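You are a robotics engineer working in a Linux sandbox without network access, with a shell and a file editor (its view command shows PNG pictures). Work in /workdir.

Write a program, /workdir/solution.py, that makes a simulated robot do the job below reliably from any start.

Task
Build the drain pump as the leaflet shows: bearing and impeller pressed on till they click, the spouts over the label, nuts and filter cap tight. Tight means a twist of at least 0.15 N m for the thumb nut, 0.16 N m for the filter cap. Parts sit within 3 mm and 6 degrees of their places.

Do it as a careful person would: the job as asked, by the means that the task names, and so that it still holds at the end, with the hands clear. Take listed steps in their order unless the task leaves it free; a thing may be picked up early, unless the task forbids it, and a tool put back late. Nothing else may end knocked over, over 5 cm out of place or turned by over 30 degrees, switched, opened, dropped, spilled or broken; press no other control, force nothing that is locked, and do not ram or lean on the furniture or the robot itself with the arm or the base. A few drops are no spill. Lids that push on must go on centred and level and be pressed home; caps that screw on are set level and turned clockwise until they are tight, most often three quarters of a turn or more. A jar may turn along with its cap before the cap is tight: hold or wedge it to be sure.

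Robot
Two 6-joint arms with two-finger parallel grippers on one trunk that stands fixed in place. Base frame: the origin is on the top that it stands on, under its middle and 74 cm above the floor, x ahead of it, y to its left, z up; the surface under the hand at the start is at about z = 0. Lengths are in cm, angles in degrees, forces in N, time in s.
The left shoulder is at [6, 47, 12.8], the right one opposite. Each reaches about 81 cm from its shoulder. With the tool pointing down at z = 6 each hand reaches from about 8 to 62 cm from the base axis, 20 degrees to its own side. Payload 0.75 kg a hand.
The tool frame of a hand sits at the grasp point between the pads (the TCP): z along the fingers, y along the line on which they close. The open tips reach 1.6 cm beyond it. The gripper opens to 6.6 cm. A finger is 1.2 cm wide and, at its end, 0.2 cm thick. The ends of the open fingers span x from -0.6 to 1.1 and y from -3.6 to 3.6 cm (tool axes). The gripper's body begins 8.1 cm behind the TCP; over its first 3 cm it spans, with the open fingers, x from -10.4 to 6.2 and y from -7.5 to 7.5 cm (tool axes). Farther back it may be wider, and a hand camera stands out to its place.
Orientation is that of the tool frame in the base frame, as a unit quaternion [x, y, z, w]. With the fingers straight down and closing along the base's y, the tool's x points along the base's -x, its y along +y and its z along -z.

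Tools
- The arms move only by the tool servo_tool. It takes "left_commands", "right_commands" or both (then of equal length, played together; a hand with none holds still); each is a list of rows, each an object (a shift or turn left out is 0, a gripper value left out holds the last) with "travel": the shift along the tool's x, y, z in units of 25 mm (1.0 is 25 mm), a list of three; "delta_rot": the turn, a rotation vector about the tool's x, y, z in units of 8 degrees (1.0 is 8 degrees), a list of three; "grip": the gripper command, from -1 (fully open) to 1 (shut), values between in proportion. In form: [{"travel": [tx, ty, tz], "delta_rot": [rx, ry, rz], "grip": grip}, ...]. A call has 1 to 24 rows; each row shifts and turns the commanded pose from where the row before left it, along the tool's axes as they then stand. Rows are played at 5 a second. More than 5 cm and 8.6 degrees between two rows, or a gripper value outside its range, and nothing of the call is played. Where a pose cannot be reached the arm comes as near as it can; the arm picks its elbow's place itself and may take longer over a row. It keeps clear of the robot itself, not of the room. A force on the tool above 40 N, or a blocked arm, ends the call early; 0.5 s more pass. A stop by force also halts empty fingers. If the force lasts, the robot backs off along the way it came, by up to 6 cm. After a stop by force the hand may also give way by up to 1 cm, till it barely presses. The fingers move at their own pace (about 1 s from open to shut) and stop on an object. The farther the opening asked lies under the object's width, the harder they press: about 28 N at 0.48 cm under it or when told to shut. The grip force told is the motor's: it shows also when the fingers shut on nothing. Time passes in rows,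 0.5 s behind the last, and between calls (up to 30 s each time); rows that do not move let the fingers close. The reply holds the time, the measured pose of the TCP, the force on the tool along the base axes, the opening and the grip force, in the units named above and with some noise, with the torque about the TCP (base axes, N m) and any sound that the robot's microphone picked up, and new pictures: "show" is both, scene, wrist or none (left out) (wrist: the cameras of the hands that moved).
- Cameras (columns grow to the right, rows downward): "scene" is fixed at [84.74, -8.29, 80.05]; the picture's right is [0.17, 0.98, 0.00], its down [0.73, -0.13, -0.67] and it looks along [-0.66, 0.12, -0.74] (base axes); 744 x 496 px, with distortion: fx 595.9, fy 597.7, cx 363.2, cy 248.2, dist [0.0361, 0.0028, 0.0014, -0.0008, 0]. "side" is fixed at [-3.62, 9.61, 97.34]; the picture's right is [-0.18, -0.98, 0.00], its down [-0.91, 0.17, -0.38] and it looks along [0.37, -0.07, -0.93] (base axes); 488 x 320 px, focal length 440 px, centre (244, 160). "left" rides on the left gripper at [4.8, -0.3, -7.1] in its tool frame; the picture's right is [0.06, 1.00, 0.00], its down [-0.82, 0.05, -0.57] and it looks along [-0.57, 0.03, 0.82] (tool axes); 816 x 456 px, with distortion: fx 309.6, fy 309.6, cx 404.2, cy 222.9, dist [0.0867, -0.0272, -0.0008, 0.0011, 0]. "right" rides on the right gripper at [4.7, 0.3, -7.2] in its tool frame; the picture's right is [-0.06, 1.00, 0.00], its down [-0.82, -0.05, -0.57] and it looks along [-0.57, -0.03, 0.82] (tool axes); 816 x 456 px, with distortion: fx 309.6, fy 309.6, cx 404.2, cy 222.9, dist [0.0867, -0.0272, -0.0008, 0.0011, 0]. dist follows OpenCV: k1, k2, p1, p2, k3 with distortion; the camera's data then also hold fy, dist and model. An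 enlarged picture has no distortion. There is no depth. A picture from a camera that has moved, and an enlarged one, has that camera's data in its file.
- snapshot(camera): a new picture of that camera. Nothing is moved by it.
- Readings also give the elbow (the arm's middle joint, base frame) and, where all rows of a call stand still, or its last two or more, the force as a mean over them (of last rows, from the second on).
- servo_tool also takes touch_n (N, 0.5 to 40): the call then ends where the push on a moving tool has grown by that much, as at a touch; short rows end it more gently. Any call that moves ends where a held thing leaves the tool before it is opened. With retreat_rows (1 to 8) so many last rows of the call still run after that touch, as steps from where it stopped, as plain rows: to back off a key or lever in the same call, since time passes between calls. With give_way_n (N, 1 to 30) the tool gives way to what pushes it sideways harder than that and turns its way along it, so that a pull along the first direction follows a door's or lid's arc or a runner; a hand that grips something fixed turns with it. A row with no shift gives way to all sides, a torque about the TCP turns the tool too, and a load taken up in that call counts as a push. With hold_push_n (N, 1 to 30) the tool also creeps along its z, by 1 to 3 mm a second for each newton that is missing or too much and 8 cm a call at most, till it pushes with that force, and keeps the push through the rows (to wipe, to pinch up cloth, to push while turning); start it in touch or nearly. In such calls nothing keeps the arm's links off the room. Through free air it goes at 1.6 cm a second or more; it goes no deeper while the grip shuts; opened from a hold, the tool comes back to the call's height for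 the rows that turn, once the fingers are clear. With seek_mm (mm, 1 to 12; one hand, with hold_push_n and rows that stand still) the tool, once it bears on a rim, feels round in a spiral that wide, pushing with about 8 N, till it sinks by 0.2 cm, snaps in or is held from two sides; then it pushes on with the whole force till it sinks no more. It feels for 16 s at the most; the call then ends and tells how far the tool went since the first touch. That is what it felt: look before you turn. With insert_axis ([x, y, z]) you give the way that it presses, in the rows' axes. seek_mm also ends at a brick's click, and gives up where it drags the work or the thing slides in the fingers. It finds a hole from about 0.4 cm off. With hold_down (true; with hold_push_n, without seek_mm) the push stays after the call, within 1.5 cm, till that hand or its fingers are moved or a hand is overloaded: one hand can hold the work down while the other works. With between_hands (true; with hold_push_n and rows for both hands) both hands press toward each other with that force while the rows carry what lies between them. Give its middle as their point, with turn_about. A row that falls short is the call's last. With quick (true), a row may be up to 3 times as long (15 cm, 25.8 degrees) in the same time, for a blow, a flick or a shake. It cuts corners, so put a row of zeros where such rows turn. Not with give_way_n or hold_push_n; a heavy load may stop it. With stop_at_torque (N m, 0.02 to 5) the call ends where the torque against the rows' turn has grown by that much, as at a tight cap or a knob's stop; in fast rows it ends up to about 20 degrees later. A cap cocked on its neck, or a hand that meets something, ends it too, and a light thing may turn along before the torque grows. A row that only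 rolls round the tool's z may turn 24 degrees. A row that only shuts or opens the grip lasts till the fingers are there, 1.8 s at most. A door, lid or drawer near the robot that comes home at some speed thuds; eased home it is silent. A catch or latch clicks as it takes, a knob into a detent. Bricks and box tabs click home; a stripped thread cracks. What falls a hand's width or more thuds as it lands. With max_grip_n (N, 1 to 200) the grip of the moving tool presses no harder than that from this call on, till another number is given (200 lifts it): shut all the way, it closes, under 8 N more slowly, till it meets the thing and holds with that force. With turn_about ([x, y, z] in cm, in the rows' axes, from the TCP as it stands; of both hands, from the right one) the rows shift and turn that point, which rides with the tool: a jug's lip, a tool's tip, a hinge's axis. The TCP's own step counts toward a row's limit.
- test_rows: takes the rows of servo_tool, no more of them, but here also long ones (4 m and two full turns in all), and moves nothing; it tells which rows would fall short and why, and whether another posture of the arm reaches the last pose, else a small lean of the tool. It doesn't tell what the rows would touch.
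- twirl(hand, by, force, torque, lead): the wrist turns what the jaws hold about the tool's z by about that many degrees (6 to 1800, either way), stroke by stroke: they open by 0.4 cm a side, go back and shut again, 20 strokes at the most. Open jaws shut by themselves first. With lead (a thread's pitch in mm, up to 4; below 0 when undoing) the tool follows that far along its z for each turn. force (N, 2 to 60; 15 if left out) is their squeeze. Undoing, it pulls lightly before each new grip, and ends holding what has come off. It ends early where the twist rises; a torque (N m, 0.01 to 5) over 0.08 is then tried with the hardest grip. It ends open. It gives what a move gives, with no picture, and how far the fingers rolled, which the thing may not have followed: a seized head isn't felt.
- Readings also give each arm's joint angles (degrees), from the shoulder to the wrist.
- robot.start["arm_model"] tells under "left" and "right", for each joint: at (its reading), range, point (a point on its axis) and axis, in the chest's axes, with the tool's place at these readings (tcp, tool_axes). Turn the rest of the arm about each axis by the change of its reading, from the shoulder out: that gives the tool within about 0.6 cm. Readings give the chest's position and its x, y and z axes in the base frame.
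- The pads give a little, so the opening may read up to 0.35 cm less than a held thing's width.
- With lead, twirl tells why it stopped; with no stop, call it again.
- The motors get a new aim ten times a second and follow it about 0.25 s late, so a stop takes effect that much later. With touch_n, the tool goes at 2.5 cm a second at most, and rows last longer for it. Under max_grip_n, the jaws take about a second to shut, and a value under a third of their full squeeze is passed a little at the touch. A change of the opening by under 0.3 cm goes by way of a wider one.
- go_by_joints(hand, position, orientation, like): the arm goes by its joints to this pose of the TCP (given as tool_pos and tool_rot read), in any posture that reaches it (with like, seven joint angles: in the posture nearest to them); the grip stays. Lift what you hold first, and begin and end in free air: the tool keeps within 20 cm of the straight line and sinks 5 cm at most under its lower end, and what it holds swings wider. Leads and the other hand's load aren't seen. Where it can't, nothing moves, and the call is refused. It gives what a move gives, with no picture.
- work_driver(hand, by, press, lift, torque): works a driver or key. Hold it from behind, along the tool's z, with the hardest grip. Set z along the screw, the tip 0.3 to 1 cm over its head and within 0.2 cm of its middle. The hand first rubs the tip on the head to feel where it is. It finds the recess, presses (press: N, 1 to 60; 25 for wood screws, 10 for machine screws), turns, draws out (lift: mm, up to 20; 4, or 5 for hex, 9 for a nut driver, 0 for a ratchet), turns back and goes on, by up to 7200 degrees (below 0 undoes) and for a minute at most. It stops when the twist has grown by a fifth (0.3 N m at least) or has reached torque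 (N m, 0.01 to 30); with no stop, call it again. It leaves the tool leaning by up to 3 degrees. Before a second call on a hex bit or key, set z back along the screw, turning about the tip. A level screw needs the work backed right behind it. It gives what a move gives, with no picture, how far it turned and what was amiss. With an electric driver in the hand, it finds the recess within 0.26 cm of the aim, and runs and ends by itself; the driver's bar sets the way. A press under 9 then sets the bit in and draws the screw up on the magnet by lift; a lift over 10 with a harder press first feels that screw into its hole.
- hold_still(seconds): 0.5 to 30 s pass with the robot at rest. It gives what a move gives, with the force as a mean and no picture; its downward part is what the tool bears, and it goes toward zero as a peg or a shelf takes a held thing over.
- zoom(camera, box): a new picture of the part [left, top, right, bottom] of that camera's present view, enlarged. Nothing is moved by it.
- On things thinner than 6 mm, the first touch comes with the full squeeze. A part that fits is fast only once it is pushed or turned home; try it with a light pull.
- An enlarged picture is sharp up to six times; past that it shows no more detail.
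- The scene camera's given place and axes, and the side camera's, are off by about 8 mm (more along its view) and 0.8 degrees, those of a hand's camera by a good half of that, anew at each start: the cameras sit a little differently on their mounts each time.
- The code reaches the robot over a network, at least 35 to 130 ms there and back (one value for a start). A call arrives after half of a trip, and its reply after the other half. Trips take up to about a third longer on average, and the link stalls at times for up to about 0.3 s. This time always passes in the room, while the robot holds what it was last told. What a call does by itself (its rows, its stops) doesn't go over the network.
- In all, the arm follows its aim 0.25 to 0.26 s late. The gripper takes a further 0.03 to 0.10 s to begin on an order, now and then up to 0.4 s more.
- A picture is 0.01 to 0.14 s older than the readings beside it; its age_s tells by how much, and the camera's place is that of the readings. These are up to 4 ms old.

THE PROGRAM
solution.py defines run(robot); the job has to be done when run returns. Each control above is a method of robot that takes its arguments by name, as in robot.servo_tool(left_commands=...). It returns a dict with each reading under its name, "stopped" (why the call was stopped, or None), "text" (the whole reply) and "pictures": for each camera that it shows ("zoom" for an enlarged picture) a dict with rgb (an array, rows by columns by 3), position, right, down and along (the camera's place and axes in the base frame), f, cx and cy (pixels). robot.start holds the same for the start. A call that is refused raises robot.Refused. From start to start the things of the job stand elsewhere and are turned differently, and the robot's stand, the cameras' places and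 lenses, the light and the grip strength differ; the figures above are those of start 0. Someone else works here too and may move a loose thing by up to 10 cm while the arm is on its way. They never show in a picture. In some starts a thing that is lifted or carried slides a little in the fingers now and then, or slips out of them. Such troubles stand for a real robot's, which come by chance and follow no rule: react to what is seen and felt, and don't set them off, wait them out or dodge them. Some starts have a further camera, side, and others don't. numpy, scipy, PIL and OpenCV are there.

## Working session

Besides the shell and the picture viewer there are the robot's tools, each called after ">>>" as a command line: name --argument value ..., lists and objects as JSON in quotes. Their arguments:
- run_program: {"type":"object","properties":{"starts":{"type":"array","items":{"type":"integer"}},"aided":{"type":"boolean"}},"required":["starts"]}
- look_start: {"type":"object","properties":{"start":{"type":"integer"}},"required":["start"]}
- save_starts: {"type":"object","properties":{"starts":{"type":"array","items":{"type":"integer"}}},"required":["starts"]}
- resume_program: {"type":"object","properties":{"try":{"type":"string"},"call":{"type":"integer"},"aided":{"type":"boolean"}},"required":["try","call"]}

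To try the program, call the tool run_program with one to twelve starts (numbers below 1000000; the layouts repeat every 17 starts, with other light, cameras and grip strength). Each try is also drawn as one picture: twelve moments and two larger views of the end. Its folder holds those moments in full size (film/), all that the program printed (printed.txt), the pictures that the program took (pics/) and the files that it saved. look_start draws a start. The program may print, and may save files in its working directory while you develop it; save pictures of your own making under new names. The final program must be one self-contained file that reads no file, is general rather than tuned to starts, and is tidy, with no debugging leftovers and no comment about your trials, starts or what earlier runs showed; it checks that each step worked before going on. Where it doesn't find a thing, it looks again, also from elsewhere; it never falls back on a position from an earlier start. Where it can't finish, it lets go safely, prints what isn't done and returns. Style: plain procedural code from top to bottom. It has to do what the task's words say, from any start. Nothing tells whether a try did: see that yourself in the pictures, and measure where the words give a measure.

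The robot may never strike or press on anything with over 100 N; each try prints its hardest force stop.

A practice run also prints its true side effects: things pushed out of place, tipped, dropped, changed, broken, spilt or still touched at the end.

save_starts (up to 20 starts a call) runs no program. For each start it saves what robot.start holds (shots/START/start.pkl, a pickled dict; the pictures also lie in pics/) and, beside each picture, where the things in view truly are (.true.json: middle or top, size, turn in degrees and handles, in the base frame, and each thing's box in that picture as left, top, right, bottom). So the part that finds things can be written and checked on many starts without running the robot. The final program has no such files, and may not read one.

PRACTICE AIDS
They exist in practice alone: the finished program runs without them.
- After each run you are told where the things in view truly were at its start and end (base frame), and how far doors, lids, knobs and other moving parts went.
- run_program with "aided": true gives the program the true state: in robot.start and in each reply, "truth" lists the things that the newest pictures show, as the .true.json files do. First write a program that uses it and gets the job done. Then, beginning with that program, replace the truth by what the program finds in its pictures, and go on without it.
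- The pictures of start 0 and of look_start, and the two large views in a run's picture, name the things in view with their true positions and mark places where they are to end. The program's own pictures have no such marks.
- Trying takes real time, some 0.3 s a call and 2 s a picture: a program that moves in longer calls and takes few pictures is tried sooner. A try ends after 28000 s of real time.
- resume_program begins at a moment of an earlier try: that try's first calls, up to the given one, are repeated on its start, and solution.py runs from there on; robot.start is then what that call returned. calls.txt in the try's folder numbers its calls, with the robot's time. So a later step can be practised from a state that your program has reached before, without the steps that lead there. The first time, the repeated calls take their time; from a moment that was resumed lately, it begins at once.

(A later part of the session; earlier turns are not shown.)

```bash
cd /workdir && cat src/j_fit.py src/k_main.py src/trace.py
```

```text
# ---------------------------------------------------------------- fitting parts to the pump

# The height of each part over the motor's foot where it first meets the pump, and where it comes to rest.
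HEIGHTS = {'rotor': (4.59, 0.6), 'bearing': (6.8, 4.25), 'impeller': (6.8, 5.5), 'ring': (5.4, 4.59),
           'housing': (6.2, 4.56), 'nut': (9.3, 8.62), 'filter': (12.15, 8.05), 'cap': (12.15, 11.8)}
CLICKING = ('bearing', 'impeller')


def fitting_turn(arm, kind, site, hold):
    """The strain and the turn about the site's axis with which the arm best fits a part that it holds so."""
    entry, seat = HEIGHTS[kind]
    place = pose_of(arm['job']['motor']) @ site
    points, blocks = obstacles(arm['job']), hand_blocks(min(GRIPS[kind]['width'] + 0.8, 6.6))
    options = []
    for spin in [0] if kind == 'housing' else ANY_TURN:
        low, high = (place @ shift(z=height) @ turn('z', spin) @ inverse(hold) for height in (seat + 0.35, entry + 1.2))
        options.append((strain(arm, low, blocks, points) if reaches(arm, high) else np.inf, spin))
    return min(options)


def press_home(arm, seat, clicks):
    """Pushes down toward a pose of the tool, ever harder while the click that is due isn't heard."""
    for beyond in (0.6, 0.6, 0.6) if clicks else (0.5,):
        depth = max(height_over(arm, seat), 0) + beyond
        move(arm, shift(z=-depth) @ tool_pose(arm), pace=0.6, rest=1, pressing=True)
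        tell(arm, 'pressed %.2f' % height_over(arm, seat))  # DEV
        if 'snap' in arm['job']['heard'] or reading(arm, 'force')[2] > 24 or height_over(arm, seat) < -0.35:
            break


def insert(arm, site):
    """Lowers the held part onto its site and presses it home; tells whether it went in."""
    job, kind = arm['job'], arm['held']['kind']
    motor, (entry, seat) = job['motor'], HEIGHTS[kind]
    for _ in range(4):
        if not find(job, [motor]):
            return False
        cost, spin = fitting_turn(arm, kind, site, arm['hold'])
        if cost == np.inf:
            return False
        make_way(arm)
        travel(arm, pose_of(motor) @ site @ shift(z=entry + 2) @ turn('z', spin) @ inverse(arm['hold']))
        if not still_holds(arm):
            return False
        look_at_held(arm)
        before = pose_of(motor)
        if not look_afresh(arm, motor) or distance(pose_of(motor), before) > 1:
            continue
        mouth = pose_of(motor) @ site @ shift(z=entry) @ turn('z', spin) @ inverse(arm['hold'])
        thread_in(arm, arm['hold'][:3, 3], mouth, shift(z=-min(entry - seat + 0.3, 1.1)) @ mouth)
        tell(arm, 'entered %.2f' % height_over(arm, mouth)); truth(job, kind, 'motor')  # DEV
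        if kind != 'cap' and height_over(arm, mouth) > -0.45 and still_holds(arm):
            servo(arm, [{}] * 3, seek_mm=4, hold_push_n=5)
            arm['lag'] = np.zeros(6)
            tell(arm, 'sought %.2f' % height_over(arm, mouth))  # DEV
        if not still_holds(arm):
            return False
        if kind == 'cap' or height_over(arm, mouth) < -0.45:
            press_home(arm, shift(z=seat - entry) @ mouth, kind in CLICKING)
            return True
        move(arm, shift(z=1.5) @ mouth, pace=1, rest=1)
    return False


def tamp(arm, part):
    """Presses a part on the shaft home with the fingertips."""
    top = pose_of(part) @ shift(z=part['model']['points'][:, 2].max())
    goal = shift(*top[:3, 3] - apply(tool_pose(arm), TIP)) @ tool_pose(arm)
    set_gap(arm, GRIPS[part['kind']]['width'] - 1.3)
    thread_in(arm, TIP, shift(z=0.6) @ goal, goal)
    press_home(arm, goal, True)
    back_off(arm, 3.5)


def misfit(arm, part):
    """How a part sits on the pump, as its pose in its seat's frame; None if it can't be seen there."""
    job = arm['job']
    for attempt in range(2):
        if attempt:
            if not find(job, [job['motor']]):
                raise RuntimeError('the pump is nowhere to be seen')
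            visit(job, points_of(part), arm)
        if look_afresh(arm, job['motor']) and (pose := look_at_fitted(arm, part)) is not None:
            return pose
    return None


def sits_right(kind, pose):
    return (np.hypot(*pose[:2, 3]) < 0.28 and pose[2, 3] < 0.28 and tilt(pose) < (3 if kind in ('ring', 'housing', 'cap') else 6)
            and (kind != 'housing' or abs(heading(pose[:3, 0])) < 4))


def leave_fitted(arm, site):
    """Lets go of the part on its seat and checks it; tells whether it sits there."""
    job, part = arm['job'], arm['held']
    kind, seat = part['kind'], site @ shift(z=HEIGHTS[part['kind']][1])
    felt = inverse(pose_of(job['motor']) @ seat) @ tool_pose(arm) @ arm['hold']
    let_go(arm)
    part['seat'] = seat
    pose = misfit(arm, part)
    for _ in range(2):
        if kind in CLICKING and located(part) and (job['heard'].count('snap') <= job['heard'].count('pop')):
            tamp(arm, part)
            pose = misfit(arm, part)
    log('MISFIT', kind, 'felt', felt[:3, 3], 'seen', None if pose is None else (pose[:3, 3], round(tilt(pose), 1))); truth(job, kind, 'motor')  # DEV
    if pose is None and felt[2, 3] > 0.35:
        lose(part, tool_pose(arm)[:3, 3])
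    elif pose is not None and not sits_right(kind, pose):
        move_mark(part, pose_of(part) @ pose, 0.3)
    return part['seat'] is not None


def plan_fit(job, kind, sites):
    """The easiest way to take a part of this kind straight to one of the sites, as (part, arm, grip, grasp, site)."""
    options = []
    for part in resting_parts(job):
        if part['kind'] == kind and part['seat'] is None and tilt(pose_of(part)) < 5 and pose_of(part)[2, 3] < BOARD_TOP + 2:
            options += [(cost + fitting_turn(arm, kind, site, inverse(grasp))[0], part, arm, grip, grasp, site)
                        for cost, arm, grip, grasp in grasps(part, [0], GRIPS[kind])[:12 if kind == 'housing' else 3]
                        for site in sites]
    best = min(options, key=lambda option: option[0], default=[np.inf])
    return best[1:] if best[0] < np.inf else None


def fit_part(job, kind, sites):
    """Puts a part of this kind on one of the sites of the pump; gives the part and the site."""
    motor = job['motor']
    for _ in range(9):
        part = max((part for part in job['parts'] if part['kind'] == kind and part['seat'] is None), key=located)
        if not find(job, [motor, part]) and not find(job, [motor, part]):
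            raise RuntimeError(f"the {kind if located(motor) else 'motor'} is nowhere to be seen")
        plan = plan_fit(job, kind, sites)
        if plan is None:
            relocate(part, free_spots(part, pose_of(motor)))
            continue
        part, arm, grip, grasp, site = plan
        log('FIT', kind, arm['name'])  # DEV
        if pick_up(part, arm, grip, grasp):
            job['heard'] = []
            if insert(arm, site):
                if leave_fitted(arm, site):
                    return part, site
            elif still_holds(arm):
                set_down(arm, free_spots(part, tool_pose(arm)))
    raise RuntimeError(f"the {kind} won't go on")


# ---------------------------------------------------------------- screwing the nuts and the cap down

# The fingertips' height over the motor's foot, a stroke's angle, the opening between strokes, how far the hand is aimed
# down to keep the pump from turning along, the thread's pitch, and the part's height when it is tight.
THREADS = {'nut': {'tips': 9.0, 'stroke': 90, 'opening': 2.8, 'press': 1.1, 'pitch': 0.1, 'tight': 8.02},
           'cap': {'tips': 12.6, 'stroke': 200, 'opening': 6.6, 'press': 0.8, 'pitch': 0.3, 'tight': 10.9}}
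SNUG_TWIST, TIGHT_TWIST = 0.08, 0.19


def rolls(angle, step=23.5, gap=None):
    count = int(np.ceil(abs(angle) / step))
    rows = [{'delta_rot': [0, 0, angle / count / 8]} for _ in range(count)]
    return rows if gap is None else [rows[0] | {'grip': grip_for(gap)}] + rows[1:]


def slide(offset):
    return [{'travel': (np.asarray(offset) / 2.5).tolist()}]


def screwing_pose(job, kind, site):
    """The arm that best turns a nut or the cap, and its tool's pose in the motor's frame in the middle of a stroke."""
    thread, options = THREADS[kind], []
    for arm in job['arms']:
        for spin in (90, 270) if kind == 'nut' else ANY_TURN:
            middle = site @ shift(z=thread['tips'] + TIP[2]) @ turn('z', spin) @ DOWN @ shift(x=-TIP[0] / 2)
            ends = [pose_of(job['motor']) @ middle @ shift(z=-2.5) @ turn('z', share * thread['stroke']) for share in (-0.5, 0, 0.5)]
            cost = sum(strain(arm, pose, HAND_BODY, TRUNK) for pose in ends) + distance(tool_pose(arm), ends[0]) / 10
            options.append((cost, arm, middle))
    cost, arm, middle = min(options, key=lambda option: option[0])
    if cost == np.inf:
        raise RuntimeError(f'no hand can turn the {kind}')
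    return arm, middle


def pressed_stroke(arm, thread, lead_in, idle):
    """Turns on in short steps while pressing the pump down; gives the greatest twist, or goes back if the part is still loose."""
    rows, turned, twists = lead_in + [{'grip': 1}, {}] + slide((0, 0, thread['press'])), 0, [0.0]
    while max(twists) < TIGHT_TWIST + 0.05 and turned < (64 if max(twists) < SNUG_TWIST else 88):
        angle = 16 if max(twists) < SNUG_TWIST else 6
        stopped = servo(arm, rows + rolls(angle, 8))['stopped']
        if stopped or reading(arm, 'finger_gap') < thread['opening'] - 1.3:
            return None
        rows, turned = [], turned + angle
        twists.append(reading(arm, 'wrist_torque')[2] - idle)
        tell(arm, 'step %.2f' % twists[-1])  # DEV
        if sum(twist > TIGHT_TWIST for twist in twists) > 1:
            break
    if max(twists) < SNUG_TWIST:
        servo(arm, slide((0, 0, -thread['press'])) + [{}] + rolls(-turned, gap=thread['opening']))
    return max(twists)


def screw_down(arm, part, middle, rise):
    """Turns a nut or the cap that is rise too high clockwise, in strokes about a pose of the tool; tells whether it came tight."""
    thread = THREADS[part['kind']]
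    travel(arm, shift(z=2.5) @ middle, gap=thread['opening'] + 1)
    thread_in(arm, TIP, shift(z=1.3 if part['kind'] == 'nut' else 2.1) @ middle, middle)
    tell(arm, 'straddle %s' % apply(middle, TIP))  # DEV
    slacken(arm)
    servo(arm, rolls(-thread['stroke'] / 2, gap=thread['opening']))
    stroke = rolls(thread['stroke'], gap=0) + [{}] + rolls(-thread['stroke'], gap=thread['opening'])
    loose, idle, pressed = 360 * rise / thread['pitch'], [], 0
    while pressed < 10:
        idle.append(-reading(arm, 'wrist_torque')[2])
        seen = look_at_fitted(arm, part, 0.3)
        if seen is None:
            return False
        offset = np.r_[(inverse(tool_pose(arm)) @ pose_of(part) @ seen)[:2, 3] - TIP[:2] / 2, height_over(arm, middle)]
        tell(arm, 'offset %s' % offset); watch_truth(arm, part['kind'], 'motor')  # DEV
        if np.abs(offset).max() > 0.9:
            return False
        strokes = int(min(loose // thread['stroke'], 23 // len(stroke))) if pressed else 0
        if strokes > 0:
            loose -= strokes * thread['stroke']
            if servo(arm, slide(0.6 * offset) + stroke * strokes, stop_at_torque=0.05)['stopped']:
                return False
        else:
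            twist = pressed_stroke(arm, thread, slide(0.6 * offset), np.median(idle))
            if twist is None or twist >= SNUG_TWIST:
                return twist is not None and twist > TIGHT_TWIST
            loose, pressed = loose - 64, pressed + 1
    return False


def fasten(job, part, site):
    """Screws a nut or the cap that rests on its thread down until it is tight and seen to be home."""
    kind = part['kind']
    part['seat'], rise = site @ shift(z=THREADS[kind]['tight']), HEIGHTS[kind][1] - THREADS[kind]['tight']
    for _ in range(4):
        arm, middle = screwing_pose(job, kind, site)
        make_way(arm)
        tight = screw_down(arm, part, pose_of(job['motor']) @ middle, rise)
        let_go(arm, 4)
        pose = misfit(arm, part)
        log('FASTENED', kind, tight, None if pose is None else (pose[:3, 3], round(tilt(pose), 1))); watch_truth(arm, kind, 'motor')  # DEV
        if tight and (pose is None or sits_right(kind, pose)):
            return
        rise = 0.0 if pose is None else pose[2, 3] - 0.06
    raise RuntimeError(f"the {kind} won't come tight")


# ---------------------------------------------------------------- the job

def start_job(robot):
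    job = {'robot': robot, 'readings': dict(robot.start), 'marks': [], 'sightings': [], 'heard': [],
           'scene': make_lens(robot.start['pictures']['scene']), 'rack': np.zeros((0, 3))}
    job['parts'] = [{'job': job, 'kind': kind, 'model': MODELS[kind], 'mark': None, 'seat': None, 'checked': False,
                     'hint': np.array([12.0, 0.0])} for kind in KIT]
    job['motor'], job['arms'] = job['parts'][0], [make_arm(job, name) for name in ('left', 'right')]
    adjust(job)
    return job


def survey(job):
    """Finds the parts, and calibrates the arms on their own fingers and on the parts."""
    scan_scene(job)
    for arm in job['arms']:
        move(arm, shift(36, np.copysign(40, arm['shoulder'][1]), 19) @ turn('y', 20) @ DOWN, pace=4.5, rest=1)
        calibrate_fingers(arm)
    find(job, [part for part in job['parts'] if part['kind'] != 'collar'])
    for part in resting_parts(job):
        if part['kind'] == 'ring':
            job['rack'] = apply(pose_of(part), 1.4 * part['model']['points'])


def workable(job, pose, spare):
    """Whether both arms reach over the motor and its posts at a pose, with so much height to spare."""
    places = [(pose, 20.0)] + [(pose @ post, 14.0) for post in POSTS]
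    return tilt(pose) < 2 and all(place[0, 3] > 19 and reaches(arm, shift(*place[:2, 3], height + spare) @ DOWN)
                                  for arm in job['arms'] for place, height in places)


def in_the_way(job, site):
    """The parts that are too near the motor's foot plate at a site."""
    plate = MODELS['motor']['solids'][0]['planes']
    plate = plate[np.abs(plate[:, 2]) < 0.5]
    return [part for part in resting_parts(job) if part is not job['motor'] and part['seat'] is None
            and (apply(inverse(site), points_of(part)) @ plate[:, :3].T + plate[:, 3]).max(axis=1).min()
            < (0.9 if part['kind'] == 'collar' else 2.0)]


def place_motor(job):
    """Stands the motor level where both arms reach it, after clearing that site."""
    motor = job['motor']
    sites = [shift(x, y, BOARD_TOP) @ turn('z', spin) for x in (23, 24.5, 26) for y in (-1.5, 0, 1.5) for spin in ANY_TURN]
    sites = [site for site in sites if workable(job, site, 2.0)]
    for _ in range(14):
        if not find(job, [motor]):
            raise RuntimeError('the motor is nowhere to be seen')
        if workable(job, pose_of(motor), 0.0):
            return
        ways = grasps(motor, (0, -10, 10), GRIPS['motor'])[:6]
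        costs = [sum(9 if part['kind'] in ('collar', 'ring') else 1 for part in in_the_way(job, site))
                 + distance(site, shift(23.5)) / 5 + np.linalg.norm(step_between(pose_of(motor), site)[3:]) / 8
                 + 20 * all(strain(arm, site @ grasp, HAND_BODY, TRUNK) == np.inf for _, arm, _, grasp in ways) for site in sites]
        site = sites[int(np.argmin(costs))]
        blockers = [part for part in in_the_way(job, site) if part['kind'] != 'collar']
        log('SITE', site[:2, 3], heading(site[:3, 0]), len(sites), [part['kind'] for part in blockers])  # DEV
        if blockers:
            relocate(blockers[0], free_spots(blockers[0], site))
        else:
            relocate(motor, [site])


def withdraw(job):
    """Puts down what the hands still hold and takes them clear."""
    for arm in sorted(job['arms'], key=lambda arm: not arm['held']):
        if still_holds(arm):
            set_down(arm, free_spots(arm['held'], shift()))
        park(arm)


def run(robot):
    job = start_job(robot)
    steps = ['motor', 'rotor', 'bearing', 'impeller', 'ring', 'housing', 'nut', 'nut', 'nut', 'filter', 'cap']
    posts = list(POSTS)
    steps, posts = job.get('extra', (steps, posts))  # DEV
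    try:
        survey(job)
        while steps:
            checkpoint(job, steps[0], steps, posts)  # DEV
            if steps[0] == 'motor':
                place_motor(job)
            else:
                part, site = fit_part(job, steps[0], posts if steps[0] == 'nut' else [shift()])
                posts = [post for post in posts if post is not site]
                if steps[0] == 'housing':
                    job['motor']['model'] = HOUSED_MOTOR
                    job['parts'] = [other for other in job['parts'] if other['seat'] is None]
                if steps[0] in THREADS:
                    fasten(job, part, site)
            steps.pop(0)
    except (RuntimeError, robot.Refused) as trouble:
        print(f"Stopped because {trouble}. Not done: {', '.join(steps)}.")
    withdraw(job)
    finish(job, steps)  # DEV
# ---- dev only
import pickle, os, time as _time
np.set_printoptions(precision=2, suppress=True, linewidth=220)
_T = {'n': 0, 'job': None, 'calls': 0, 't0': _time.time()}
_NAMES = {'pump motor': 'motor', 'magnet rotor': 'rotor', 'brass bearing': 'bearing', 'impeller': 'impeller', 'seal ring': 'ring', 'pump housing': 'housing', 'thumb nut': 'nut', 'fluff filter': 'filter', 'filter cap': 'cap'}
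_DEG = np.array([1, 1, 1, 57.3, 57.3, 57.3])
def truth_pose(t):
    n = _NAMES[t['name']]
    return shift(t['centre'][0], t['centre'][1], max(t['foot_top_z'][0], 0.5)) @ turn('z', t['yaw']) @ shift(y={'motor': -1.1, 'housing': 0.1}.get(n, 0))
def log(*a):
    with open('log.txt', 'a') as f: print('[%d %.0fs]' % (_T['calls'], _T['job']['readings'].get('time_s', 0) if _T['job'] else 0), *[('%.2f' % x if isinstance(x, float) else x) for x in a], file=f)
def trace(name, view, items, fit=None, expected=None):
    _T['n'] += 1
    text = '%03d %s' % (_T['n'], name)
    if fit: text += ' s=%.2f n=%d' % (fit['score'], fit['count'])
    log(' #' + text, *((fit['pose'][:3, 3], 'tilt %.1f' % tilt(fit['pose'])) if fit else ()), *(('d', step_between(expected, fit['pose']) * _DEG) if expected is not None else ()))
    os.makedirs('tr', exist_ok=True)
    pts = []
    for k, (m, p) in enumerate(items):
        pts.append(project(view, apply(p, visible_edges(m, p, view, view['screens'])[0])))
    ok, jpg = cv2.imencode('.jpg', view['image'].astype('uint8'), [cv2.IMWRITE_JPEG_QUALITY, 96, cv2.IMWRITE_JPEG_SAMPLING_FACTOR, cv2.IMWRITE_JPEG_SAMPLING_FACTOR_444])
    with open('trace.pkl', 'ab') as f:
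        pickle.dump({'n': _T['n'], 'text': text, 'name': name, 'jpg': jpg, 'pts': pts, 'poses': [p for m, p in items], 'expected': expected, 'fit': fit,
                     'gap': _T.get('gap'), 'view': {k: v for k, v in view.items() if k not in ('image', 'fields', 'screens', 'arm', 'colours')}}, f)
_call0, _hand_view0 = call, hand_view
def hand_view(arm, picture):
    _T['gap'] = reading(arm, 'finger_gap')
    return _hand_view0(arm, picture)
def call(job, tool, **a):
    _T['job'] = job; _T['calls'] += 1
    r = _call0(job, tool, **a)
    extra = [l for l in r['text'].split('\n') if not l.startswith(('left_', 'right_', 'time_s', 'chest', 'left joints', 'right joints', 'stops so far')) and 'times; it has' not in l and l != r['stopped']]
    if extra or r['stopped']: log('   !', tool, r['stopped'], extra)
    return r
def tell(arm, text=''):
    p = tool_pose(arm); h = p @ arm['hold'] if arm['held'] else p @ shift(*TIP) @ DOWN
    log('  ', text, arm['name'], h[:3, 3], 'axis', h[:2, 2] * 57.3, 'gap', reading(arm, 'finger_gap'), 'gf', reading(arm, 'gripper_force'), 'F', reading(arm, 'force'), 'T', reading(arm, 'wrist_torque'), 'q', joints_of(arm).round(1))
def truth(job, *kinds):
    for t in job['readings'].get('truth', []):
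        if _NAMES.get(t['name']) in kinds: log('   TRUTH', t['name'], t['centre'], t['yaw'], t['tilt'], t['foot_top_z'])
def checkpoint(job, name, *extra):
    robot = job.pop('robot'); job['readings'].pop('pictures', 0); job['extra'] = extra
    with open('ck_%s_%d.pkl' % (name, _T['calls']), 'wb') as f: pickle.dump((job, _T['calls'], _T['n']), f)
    job['robot'] = robot
    log('CHECKPOINT', name, 'real %.0f cpu %.0f' % (_time.time() - _T['t0'], _time.process_time()))
def watch(job, name, place, *kinds):
    for cam in ('scene',):
        pic = job['scene'] if 'scene' in job else job.setdefault('scene', {k: v for k, v in make_view(job['robot'].start['pictures'][cam]).items() if k != 'image'})
        x, y = project(pic, np.asarray(place)); x = np.clip(x, 63, pic['size'][0] - 63); y = np.clip(y, 43, pic['size'][1] - 43)
        trace(name, make_view(call(job, 'zoom', camera=cam, box=[int(x - 62), int(y - 42), int(x + 62), int(y + 42)])['pictures']['zoom']), [])
    truth(job, *kinds)
def restore(robot, path):
    job, _T['calls'], _T['n'] = pickle.load(open(path, 'rb'))
    job['robot'] = robot; _T['job'] = job
    return job
def watch_truth(arm, *kinds):
    if 'truth' in arm['job']['readings']:
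        call(arm['job'], 'snapshot', camera=arm['name']); p = tool_pose(arm)[:3, 3]
        log('   TRUTH', *[(t['name'][-5:], t['centre'], t['yaw']) for t in arm['job']['readings']['truth'] if _NAMES.get(t['name']) in kinds and np.linalg.norm((t['centre'] - p)[:2]) < (10 if 'motor' in t['name'] else 4)])
def finish(job, steps):
    log('FINISH', steps, 'real %.0f cpu %.0f' % (_time.time() - _T['t0'], _time.process_time()))
_lose0, _visit0 = lose, visit
def lose(part, place): log('LOSE', part['kind'], place); _lose0(part, place)
def visit(job, points, arm=None):
    arm = _visit0(job, points, arm); log('VISIT', arm['name'], points.mean(axis=0), tool_pose(arm)[:3, 3]); return arm
cv2.setNumThreads(1)
```

```bash
cd /workdir && cat mock.py && cat ed.py rp.py build.sh resume.sh nl.sh && ls . exp runs 2>/dev/null | head -150
```

```text
"""kinematic mock: checks planning logic on all layouts. usage: mock.py start..."""
import sys, pickle, json, os, time, glob, traceback
os.environ['OPENBLAS_NUM_THREADS']='1'
import numpy as np
def one(n):
    S={}
    exec(compile(open('/workdir/solution.py').read(),'solution.py','exec'),S)
    g=type('G',(),{k:staticmethod(v) if callable(v) else v for k,v in S.items() if not k.startswith('__')})
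    os.makedirs('/tmp/mock/%d'%n,exist_ok=True); os.chdir('/tmp/mock/%d'%n)
    if os.path.exists('log.txt'): os.remove('log.txt')
    start=pickle.load(open('/workdir/shots/%d/start.pkl'%n,'rb'))
    seen={}
    for f in glob.glob('/workdir/shots/%d/pics/*.true.json'%n):
        for t in json.load(open(f))['things']:
            if t['name'] in S['_NAMES']: seen[t['name'],tuple(t['centre'])]=t
    W=[]
    for t in seen.values():
        k=S['_NAMES'][t['name']]; p=g.truth_pose(t)
        if t['tilt']>2:
            p=g.shift(*t['centre'])@g.turn('y',-t['tilt'])@g.turn('z',t['yaw'])@g.shift(*-g.middle_of(S['MODELS'][k]))@g.shift(y={'motor':-1.1}.get(k,0))
        W.append({'kind':k,'pose':p,'turned':0})
    if len(W)!=11: print('only',[w['kind'] for w in W])
    ring=[w for w in W if w['kind']=='ring'][0]
    W.append({'kind':'collar','pose':g.shift(ring['pose'][0,3]-9.3,ring['pose'][1,3]-4.6,0.9)})
    hits={}
    class R:
        class Refused(Exception): pass
        def __init__(s):
            s.start=start; s.t=0; s.A={}
            for a in('left','right'):
                p=g.shift(*start[a+'_tool_pos']); p[:3,:3]=S['Rotation'].from_quat(start[a+'_tool_rot']).as_matrix()
                s.A[a]={'p':p,'gap':6.6,'held':None,'T':0.1,'mount':g.inverse(p)@g.camera_pose(start['pictures'][a])}
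        def reply(s,stopped=None,text=''):
            r={'time_s':s.t,'stopped':stopped,'text':text or 'time_s','pictures':{'zoom':None}}
            for a,A in s.A.items():
                r.update({a+'_tool_pos':A['p'][:3,3].tolist(),a+'_tool_rot':S['Rotation'].from_matrix(A['p'][:3,:3]).as_quat().tolist(),a+'_finger_gap':A['gap'],a+'_force':[0,0,0],a+'_wrist_torque':[0,0,A['T']],a+'_gripper_force':0})
            return r
        def zoom(s,camera,box):
            s.t+=.15; r=s.reply(); p=dict(start['pictures'][camera]); h,w=p['rgb'].shape[:2]; json.dumps(box)
            assert 0<=box[0]<box[2]<=w and 0<=box[1]<box[3]<=h,box
            z=w/(box[2]-box[0]); p.update(f=p['f']*z,cx=(p['cx']-box[0])*z,cy=(p['cy']-box[1])*z,dist=None)
            if camera in s.A:
                c=s.A[camera]['p']@s.A[camera]['mount']; p.update(position=c[:3,3],right=c[:3,0],down=c[:3,1],along=c[:3,2])
            r['pictures']={'zoom':p}; return r
        def servo_tool(s,**k):
            a='left' if 'left_commands' in k else 'right'; A=s.A[a]; rows=k[a+'_commands']; text=''
            json.dumps(k)
            assert 1<=len(rows)<=24
            s.t+=.6
            for r in rows:
                s.t+=.2
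                tr=np.array(r.get('travel',[0,0,0]))*2.5; ro=np.array(r.get('delta_rot',[0,0,0]))*8.
                assert np.linalg.norm(tr)<=5 and (np.linalg.norm(ro)<=8.6 or (not tr.any() and not ro[:2].any() and abs(ro[2])<=24)),r
                if 'grip' in r:
                    want=(1-r['grip'])*3.3; tip=g.apply(A['p'],S['TIP'])
                    if len(rows)==1: s.t+=.6
                    if want>A['gap'] or not A['held']:
                        if A['held']:
                            w=A['held']; A['held']=None; w['on']=w['pose'][2,3]>8
                            low=g.apply(w['pose'],S['MODELS'][w['kind']]['points'])[:,2].min()
                            if low<1.3 and g.tilt(w['pose'])<45 and (w['kind']!='rotor' or g.distance(w['pose'],W[[x['kind'] for x in W].index('motor')]['pose'])>1): w['pose']=g.swung(g.shift(z=.9-w['pose'][2,3])@w['pose'],w['pose'][:3,2],S['UP'])
                        old=A['gap']; A['gap']=want
                        for w in W:
                            for G in (S['GRIPS'].get(w['kind']),S['SIDE_GRIPS'].get(w['kind'])):
                                if G and want<G['width']<old and not w.get('buried') and np.linalg.norm(g.apply(w['pose'],(0,0,G['height']))-tip)<(1.9 if w['kind']=='cap' else 1.0) and G['width']-.1>A['gap']:
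                                    A['gap']=G['width']-.1; A['held']=w; A['hold']=g.inverse(A['p'])@w['pose']
                d=g.shift(*tr); d[:3,:3]=S['Rotation'].from_rotvec(np.radians(ro)).as_matrix()
                before=A['p']; A['p']=A['p']@d; w=A['held']; A['T']=.1*np.sign(ro[2]) if ro[2] else A['T']
                if w and w['kind'] in('nut','cap') and not tr.any() and ro[2]>0:
                    w['turned']+=ro[2]; full={'nut':2300,'cap':1080}[w['kind']]
                    w['pose'][2,3]=.9+S['THREADS'][w['kind']]['tight']+.7*max(0,1-w['turned']/full)
                    if w['turned']>full:
                        A['T']=.4
                        if 'stop_at_torque' in k: return s.reply('torque')
                elif w and tr.any() and not w.get('on'):
                    z=w['pose'][2,3]; w['pose']=A['p']@A['hold']
                    if w['kind'] in S['CLICKING'] and z>S['HEIGHTS'][w['kind']][1]+.9>w['pose'][2,3]: text='heard: snap'
                for pose in (A['p'],g.nudged(before,g.step_between(before,A['p'])/2)):
                  for o in W:
                    if o is not w and not o.get('buried') and g.distance(o['pose'],pose)<22:
                        loc=g.apply(g.inverse(pose)@o['pose'],S['MODELS'][o['kind']]['points'][::2])
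                        c=min((loc@b['planes'][:,:3].T+b['planes'][:,3]).max(axis=1).min() for b in s.blocks(A['gap']))
                        if c<-0.1: hits.setdefault((o['kind'],w and w['kind']),[]).append((S['_T']['calls'],round(float(c),1)))
            return s.reply(None,text)
        cache={}
        def blocks(s,gap):
            gap=round(gap,1)
            if gap not in s.cache: s.cache[gap]=g.hand_blocks(gap)
            return s.cache[gap]
    robot=R()
    def nearest(kind,pose): return min((w for w in W if w['kind']==kind),key=lambda w:np.linalg.norm(w['pose'][:3,3]-pose[:3,3]))
    def matches(model,guesses,covariance,view,slack,screens=(),keep=4,least=0):
        np.linalg.inv(covariance)
        kinds=[k for k,v in S['MODELS'].items() if v is model] or (['motor'] if model is S['HOUSED_MOTOR'] else [])
        info=np.linalg.inv(g.spread(.02,.02,.2,.2))
        if not kinds: return [{'pose':guesses[0],'information':info,'score':.8,'count':200}]
        out=[]; mid=g.middle_of(model)
        for w in W:
            if w['kind']==kinds[0] and any(np.linalg.norm(g.apply(w['pose'],mid)-g.apply(q,mid))<slack*1.25+.5 and g.angle_between(q[:3,2],w['pose'][:3,2])<16 for q in guesses):
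                if slack==.7 and w['pose'][2,3]<guesses[0][2,3]: w['pose'][2,3]=guesses[0][2,3]
                if slack==.7 and w['kind']=='housing':
                    for o in W: o['buried']=o['kind'] in('rotor','bearing','impeller','ring')
                c=len(g.visible_edges(model,w['pose'],view,[*view['screens'],*screens])[0])
                g.log(' look',kinds[0],c)
                out.append({'pose':g.nearest_twin(kinds[0],w['pose'].copy(),guesses[0]),'information':info,'score':.7,'count':c})
        return out
    S.update(matches=matches,has_colour=lambda *a:True,make_view=lambda p:g.make_lens(p)|{'screens':[]},trace=lambda *a:None,checkpoint=lambda job,name,*e:g.log('CHECKPOINT',name),STICKING=np.zeros(6))
    t0=time.process_time()
    try: S['run'](robot)
    except Exception: print(''.join(traceback.format_exc().splitlines(True)[-9:]))
    L=open('log.txt').read()
    print(n,'calls',S['_T']['calls'],'t %.0f cpu %.0f'%(robot.t,time.process_time()-t0),'visits',L.count('VISIT'),'reloc',[l.split()[3] for l in L.splitlines() if 'RELOCATE' in l],'hits',{k:(len(v),v[0][0],min(x[1] for x in v)) for k,v in hits.items()},flush=True)
for n in sys.argv[1:]: one(int(n))
def sub(f,a,b,n=1):
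    f='/workdir/src/'+f+'.py'; s=open(f).read(); assert s.count(a)>=1,(f,a); assert n==0 or s.count(a)==1,('many',f,a); open(f,'w').write(s.replace(a,b))
def between(f,a,b,new):
    f='/workdir/src/'+f+'.py'; s=open(f).read(); i=s.index(a); j=s.index(b,i+1) if b else len(s); open(f,'w').write(s[:i]+new+s[j:])
# helper: load a checkpoint with a robot that only records rows
import os,sys
os.makedirs('/tmp/rp',exist_ok=True)
exec(open('/workdir/solution.py').read()); os.chdir('/tmp/rp')
class Stop(Exception): pass
class Rb:
    Refused=Stop
    def servo_tool(s,**k): s.k=k; raise Stop
    def zoom(s,**k): s.k=k; raise Stop
def load(run,call):
    import glob
    return restore(Rb(),glob.glob('/workdir/runs/%s/ck_*_%d.pkl'%(run,call))[0])
#!/bin/sh
# build.sh [exp] : dev build ; build.sh final : clean build
cd /workdir
if [ "$1" = final ]; then cat src/[a-k]_*.py | grep -v '# DEV$' > solution.py
else cat src/[a-k]_*.py src/trace.py ${1:+exp/$1.py} > solution.py; fi
python -c "import ast;ast.parse(open('solution.py').read())" && wc -l solution.py
#!/bin/sh
# resume.sh RUN CALL [extra exp] : dev build that continues from a checkpoint
cd /workdir
cat > exp/_res.py <<EOT
def start_job(robot):
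    job = restore(robot, '$(ls /workdir/runs/$1/ck_*_$2.pkl | head -1)')
    job['readings'].update({k: v for k, v in robot.start.items() if k != 'pictures'})

    return job
def survey(job): pass
EOT
[ -n "$3" ] && cat exp/$3.py >> exp/_res.py
./build.sh _res
#!/bin/sh
# nl.sh RUN from_call to_call : compact log
awk -v a=$2 -v b=${3:-99999} '{n=substr($1,2)+0; if(n>=a&&n<=b)print}' runs/$1/log.txt | sed 's/ gf [0-9.]*//; s/servo_tool stopped//; s/; the commanded pose is now the measured one//; s/np.float64//g; s/array//g; s/ q \[.* \([-0-9.]*\) *\]$/ q6 \1/; s/  */ /g' | grep -v "TRUTH [a-z]" | cut -c1-${W:-190}
.:
a.pkl
b.pkl
build.sh
cal.pkl
dev.py
dimfit.py
ed.py
exp
ins.py
lg.sh
mock.py
mont.py
motor_fit.pkl
nl.sh
old
pics
pmodels.py
resume.sh
rp.py
runs
shots
solution.py
sp.py
src
src_020
st.py
start0
t1.py
t10.py
t11.py
t12.py
t13.py
t14.py
t2.py
t3.py
t4.py
t5.py
t6.py
t7.py
t8.py
t9.py
tv.py

exp:
_res.py
cal1.py
col.py
e1.py
e2.py
e3.py
e4.py
e5.py
e6.py
e7.py
e8.py
e9.py
id1.py
lib2.py
lib4.py
look1.py
trunk.py

runs:
002_start0
003_start0
003_start3
004_start24
004_start7
005_start0
005_start15
005_start7
005_start8
006_start0
007_start12
007_start7
008_start7
009_start7
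010_start7
011_start7
012_start7
013_start7
014_start7
015_start18
015_start19
015_start20
015_start21
015_start22
015_start23
015_start25
015_start26
015_start30
015_start31
015_start32
015_start33
016_start0
016_start7
017_start0
017_start1
017_start2
017_start7
018_start0
018_start1
018_start7
019_start7
020_start0
020_start12
020_start13
020_start14
020_start16
020_start2
020_start3
020_start5
020_start6
020_start7
020_start8
020_start9
021_start13
```

View /workdir/start0/pics/000_scene.png

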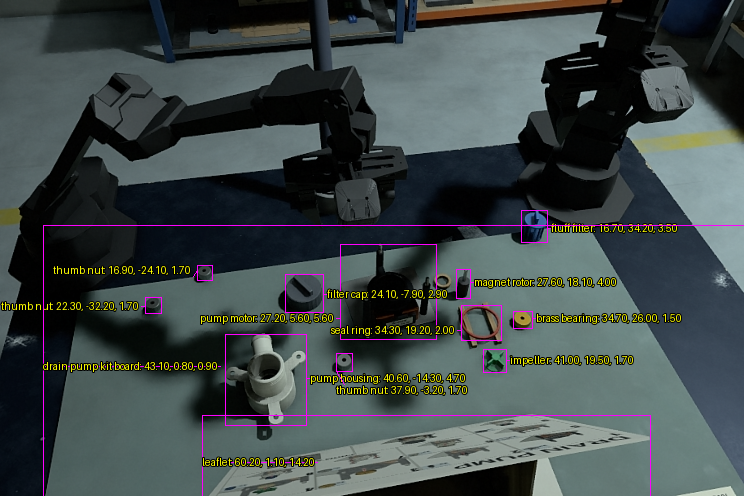

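```bash
cd /workdir && ls runs/020_start5 | head -40; ls runs/020_start5/film | head -20; cat tv.py dev.py st.py ins.py; df -h . | tail -1
```

```text
calls.txt
ck_bearing_131.pkl
ck_motor_72.pkl
ck_rotor_101.pkl
film
film.png
log.txt
pics
printed.txt
solution.py
tr
trace.pkl
00_0s.png
01_30s.png
02_51s.png
03_72s.png
04_93s.png
05_111s.png
06_163s.png
07_194s.png
08_230s.png
09_271s.png
10_320s.png
11_370s.png
# tv.py rundir n1 n2 ... : sheet of traced views -> pics/m.png   (env C cols, S scale, RAW=1 no overlay)
import sys,pickle,os,cv2,numpy as np
from PIL import Image,ImageDraw
def traces(d):
    out={}
    with open(d+'/trace.pkl','rb') as f:
        while True:
            try: t=pickle.load(f)
            except Exception: return out
            out[t['n']]=t
if __name__=='__main__':
    ims=[]
    for a in sys.argv[1:]:
        if not a.isdigit(): T=traces(a if '/' in a else 'runs/'+a); continue
        t=T[int(a)]; im=np.ascontiguousarray((255*(cv2.imdecode(t['jpg'],1)/255.)**float(os.environ.get('G',.6))).astype('uint8'))
        for k,P in enumerate(t['pts'] if not os.environ.get('RAW') else []):
            for x,y in P: cv2.circle(im,(int(round(x*8)),int(round(y*8))),8,[(255,0,255),(0,255,255),(255,255,0),(255,80,0)][k%4],-1,cv2.LINE_AA,3)
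        im=Image.fromarray(im)
        if 'tool' in t['view']: im=im.rotate(180)
        sc=float(os.environ.get('S',.6)); im=im.resize((int(im.width*sc),int(im.height*sc)),Image.LANCZOS)
        ImageDraw.Draw(im).text((3,3),t['text'],fill=(255,255,0),font_size=13); ims.append(im)
    cols=min(len(ims),int(os.environ.get('C',3))); w=max(i.width for i in ims);h=max(i.height for i in ims)
    M=Image.new('RGB',(w*cols,h*((len(ims)+cols-1)//cols)))
    for k,i in enumerate(ims): M.paste(i,(w*(k%cols),h*(k//cols)))
    M.save('pics/m.png')
import pickle,sys,time,glob,os,json
from PIL import Image, ImageDraw
for _f in ['src/a_head.py','src/b_geom.py','src/c_models.py','src/d_fit.py','pmodels.py']: exec(open(_f).read())
np.set_printoptions(precision=2,suppress=True,linewidth=200)
NAMES={'pump motor':'motor','magnet rotor':'rotor','brass bearing':'bearing','impeller':'impeller','seal ring':'ring','pump housing':'housing','thumb nut':'nut','fluff filter':'filter','filter cap':'cap'}
def truth_pose(t):
    n=NAMES[t['name']]; off={'motor':-1.1,'housing':0.1}.get(n,0)
    return shift(t['centre'][0],t['centre'][1],t['foot_top_z'][0] if t['tilt']<2 else t['centre'][2]-t['size'][2]/2)@turn('z',t['yaw'])@shift(y=off)
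def overlay(view,items,text='',gamma=0.65,screens=()):
    im=np.ascontiguousarray((255*(np.clip(view['image'],0,255)/255)**gamma).astype('uint8'))
    for k,(m,p) in enumerate(items):
        pts,tg=visible_edges(m,p,view,[*view['screens'],*screens,*[it for j,it in enumerate(items) if j!=k and it[0] is not m]])
        for x,y in project(view,apply(p,pts)): cv2.circle(im,(int(round(x*8)),int(round(y*8))),7,[(255,0,255),(0,255,255),(255,255,0),(255,80,0)][k%4],-1,cv2.LINE_AA,3)
    im=Image.fromarray(im)
    ImageDraw.Draw(im).text((3,3),text,fill=(255,255,0),font_size=16)
    return im
def sheet(ims,out,cols=2,sc=1):
    ims=[i.resize((int(i.width*sc),int(i.height*sc)),Image.LANCZOS) for i in ims]
    w=max(i.width for i in ims);h=max(i.height for i in ims)
    M=Image.new('RGB',(w*cols,h*((len(ims)+cols-1)//cols)))
    for k,i in enumerate(ims): M.paste(i,(w*(k%cols),h*(k//cols)))
    M.save(out)
def traces(d):
    out={}
    with open((d if '/' in d else 'runs/'+d)+'/trace.pkl','rb') as f:
        while True:
            try: t=pickle.load(f)
            except Exception: return out
            out[t['n']]=t
def view_of(t):
    v=dict(t['view']); v['image']=cv2.imdecode(t['jpg'],1).astype(np.float32); v['fields']={}
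    v['screens']=[(finger_screen(t['gap']),v['tool'])] if 'tool' in v else []
    return v
import sys,re
# st.py RUN...: one line per pressed stroke: raw Tz of steps
for run in sys.argv[1:]:
    print('==',run); cur=[]; last=None
    def flush():
        global cur
        if cur: print('   [%s] idle %s: '%(cur[0][0],idle)+' '.join('%d'%round(100*c[1]) for c in cur), '| Fz %.0f'%(sum(c[2] for c in cur)/len(cur)), 'z %.2f-%.2f'%(cur[0][3],cur[-1][3]),'gap %.2f'%cur[-1][4], '| motor before',mot)
        cur=[]
    idle=mot=None
    for l in open('runs/%s/log.txt'%run):
        m=re.match(r'\[(\d+) (\d+)s\]\s*(.*)',l)
        if not m: continue
        t=m[3]
        if t.startswith('step'):
            T=re.search(r' T \[(.*?)\]',t)[1].split(','); F=re.search(r' F \[(.*?)\]',t)[1].split(','); z=re.search(r'\[(.*?)\]',t)[1].split()[2]
            cur.append((m[1],float(T[2]),float(F[2]),float(z),float(re.search(r'gap (\S+)',t)[1]))); continue
        flush()
        if t.startswith('offset'): idle=re.search(r' T \[(.*?)\]',t)[1].split(',')[2]
        if t.startswith("TRUTH ('motor"): mot=re.search(r"'motor', (\[.*?\], [-\d.]+)",t)[1]
        if t.startswith('FASTENED'): print(' ',m[1],re.sub(r'np.float64|array| ','',t))
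import sys,re,glob
# ins.py BATCH: one line per insertion
import numpy as np
V=lambda s: np.array(s.replace(',',' ').split(),float)
rows=[]
for run in sorted(glob.glob('runs/%s_start*'%sys.argv[1])):
    kind=None; cur=None
    for l in open(run+'/log.txt'):
        m=re.match(r'\[(\d+) (\d+)s\]\s*(.*)',l)
        if not m: continue
        t=m[3]; b=re.findall(r'\[([^\[\]]*)\]',t)
        if t.startswith('FIT'): kind=t.split()[1]; side=t.split()[2][0]
        if t.startswith('trimmed'): tgt=V(b[0]); at=V(b[1]); ax=V(b[2])
        if t.startswith('entered'):
            cur=[kind,'%s %s@%s'%(side,run.split('start')[1],m[1]),'trim %5.2f %5.2f'%tuple((at-tgt)[:2]),'ent %s (%5.2f %5.2f) dax %.1f'%(t.split()[1],*(V(b[0])-tgt)[:2],np.linalg.norm(V(b[1])-ax))]; rows.append(cur)
        if cur and t.startswith(('sought','pressed')): cur.append('%s %s (%.2f)'%(t[0].upper(),t.split()[1],np.linalg.norm((V(b[0])-tgt)[:2])))
        if cur and 'heard' in t: cur.append(re.search(r'heard: (\w+)',t)[1])
        if t.startswith('MISFIT'): cur=None
for k in sys.argv[2:] or ['rotor','bearing','impeller','ring','housing','nut','filter','cap']:
    for r in rows:
        if r[0]==k: print(*r)
/dev/vda        252G  4.8G   77G   6% /
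```

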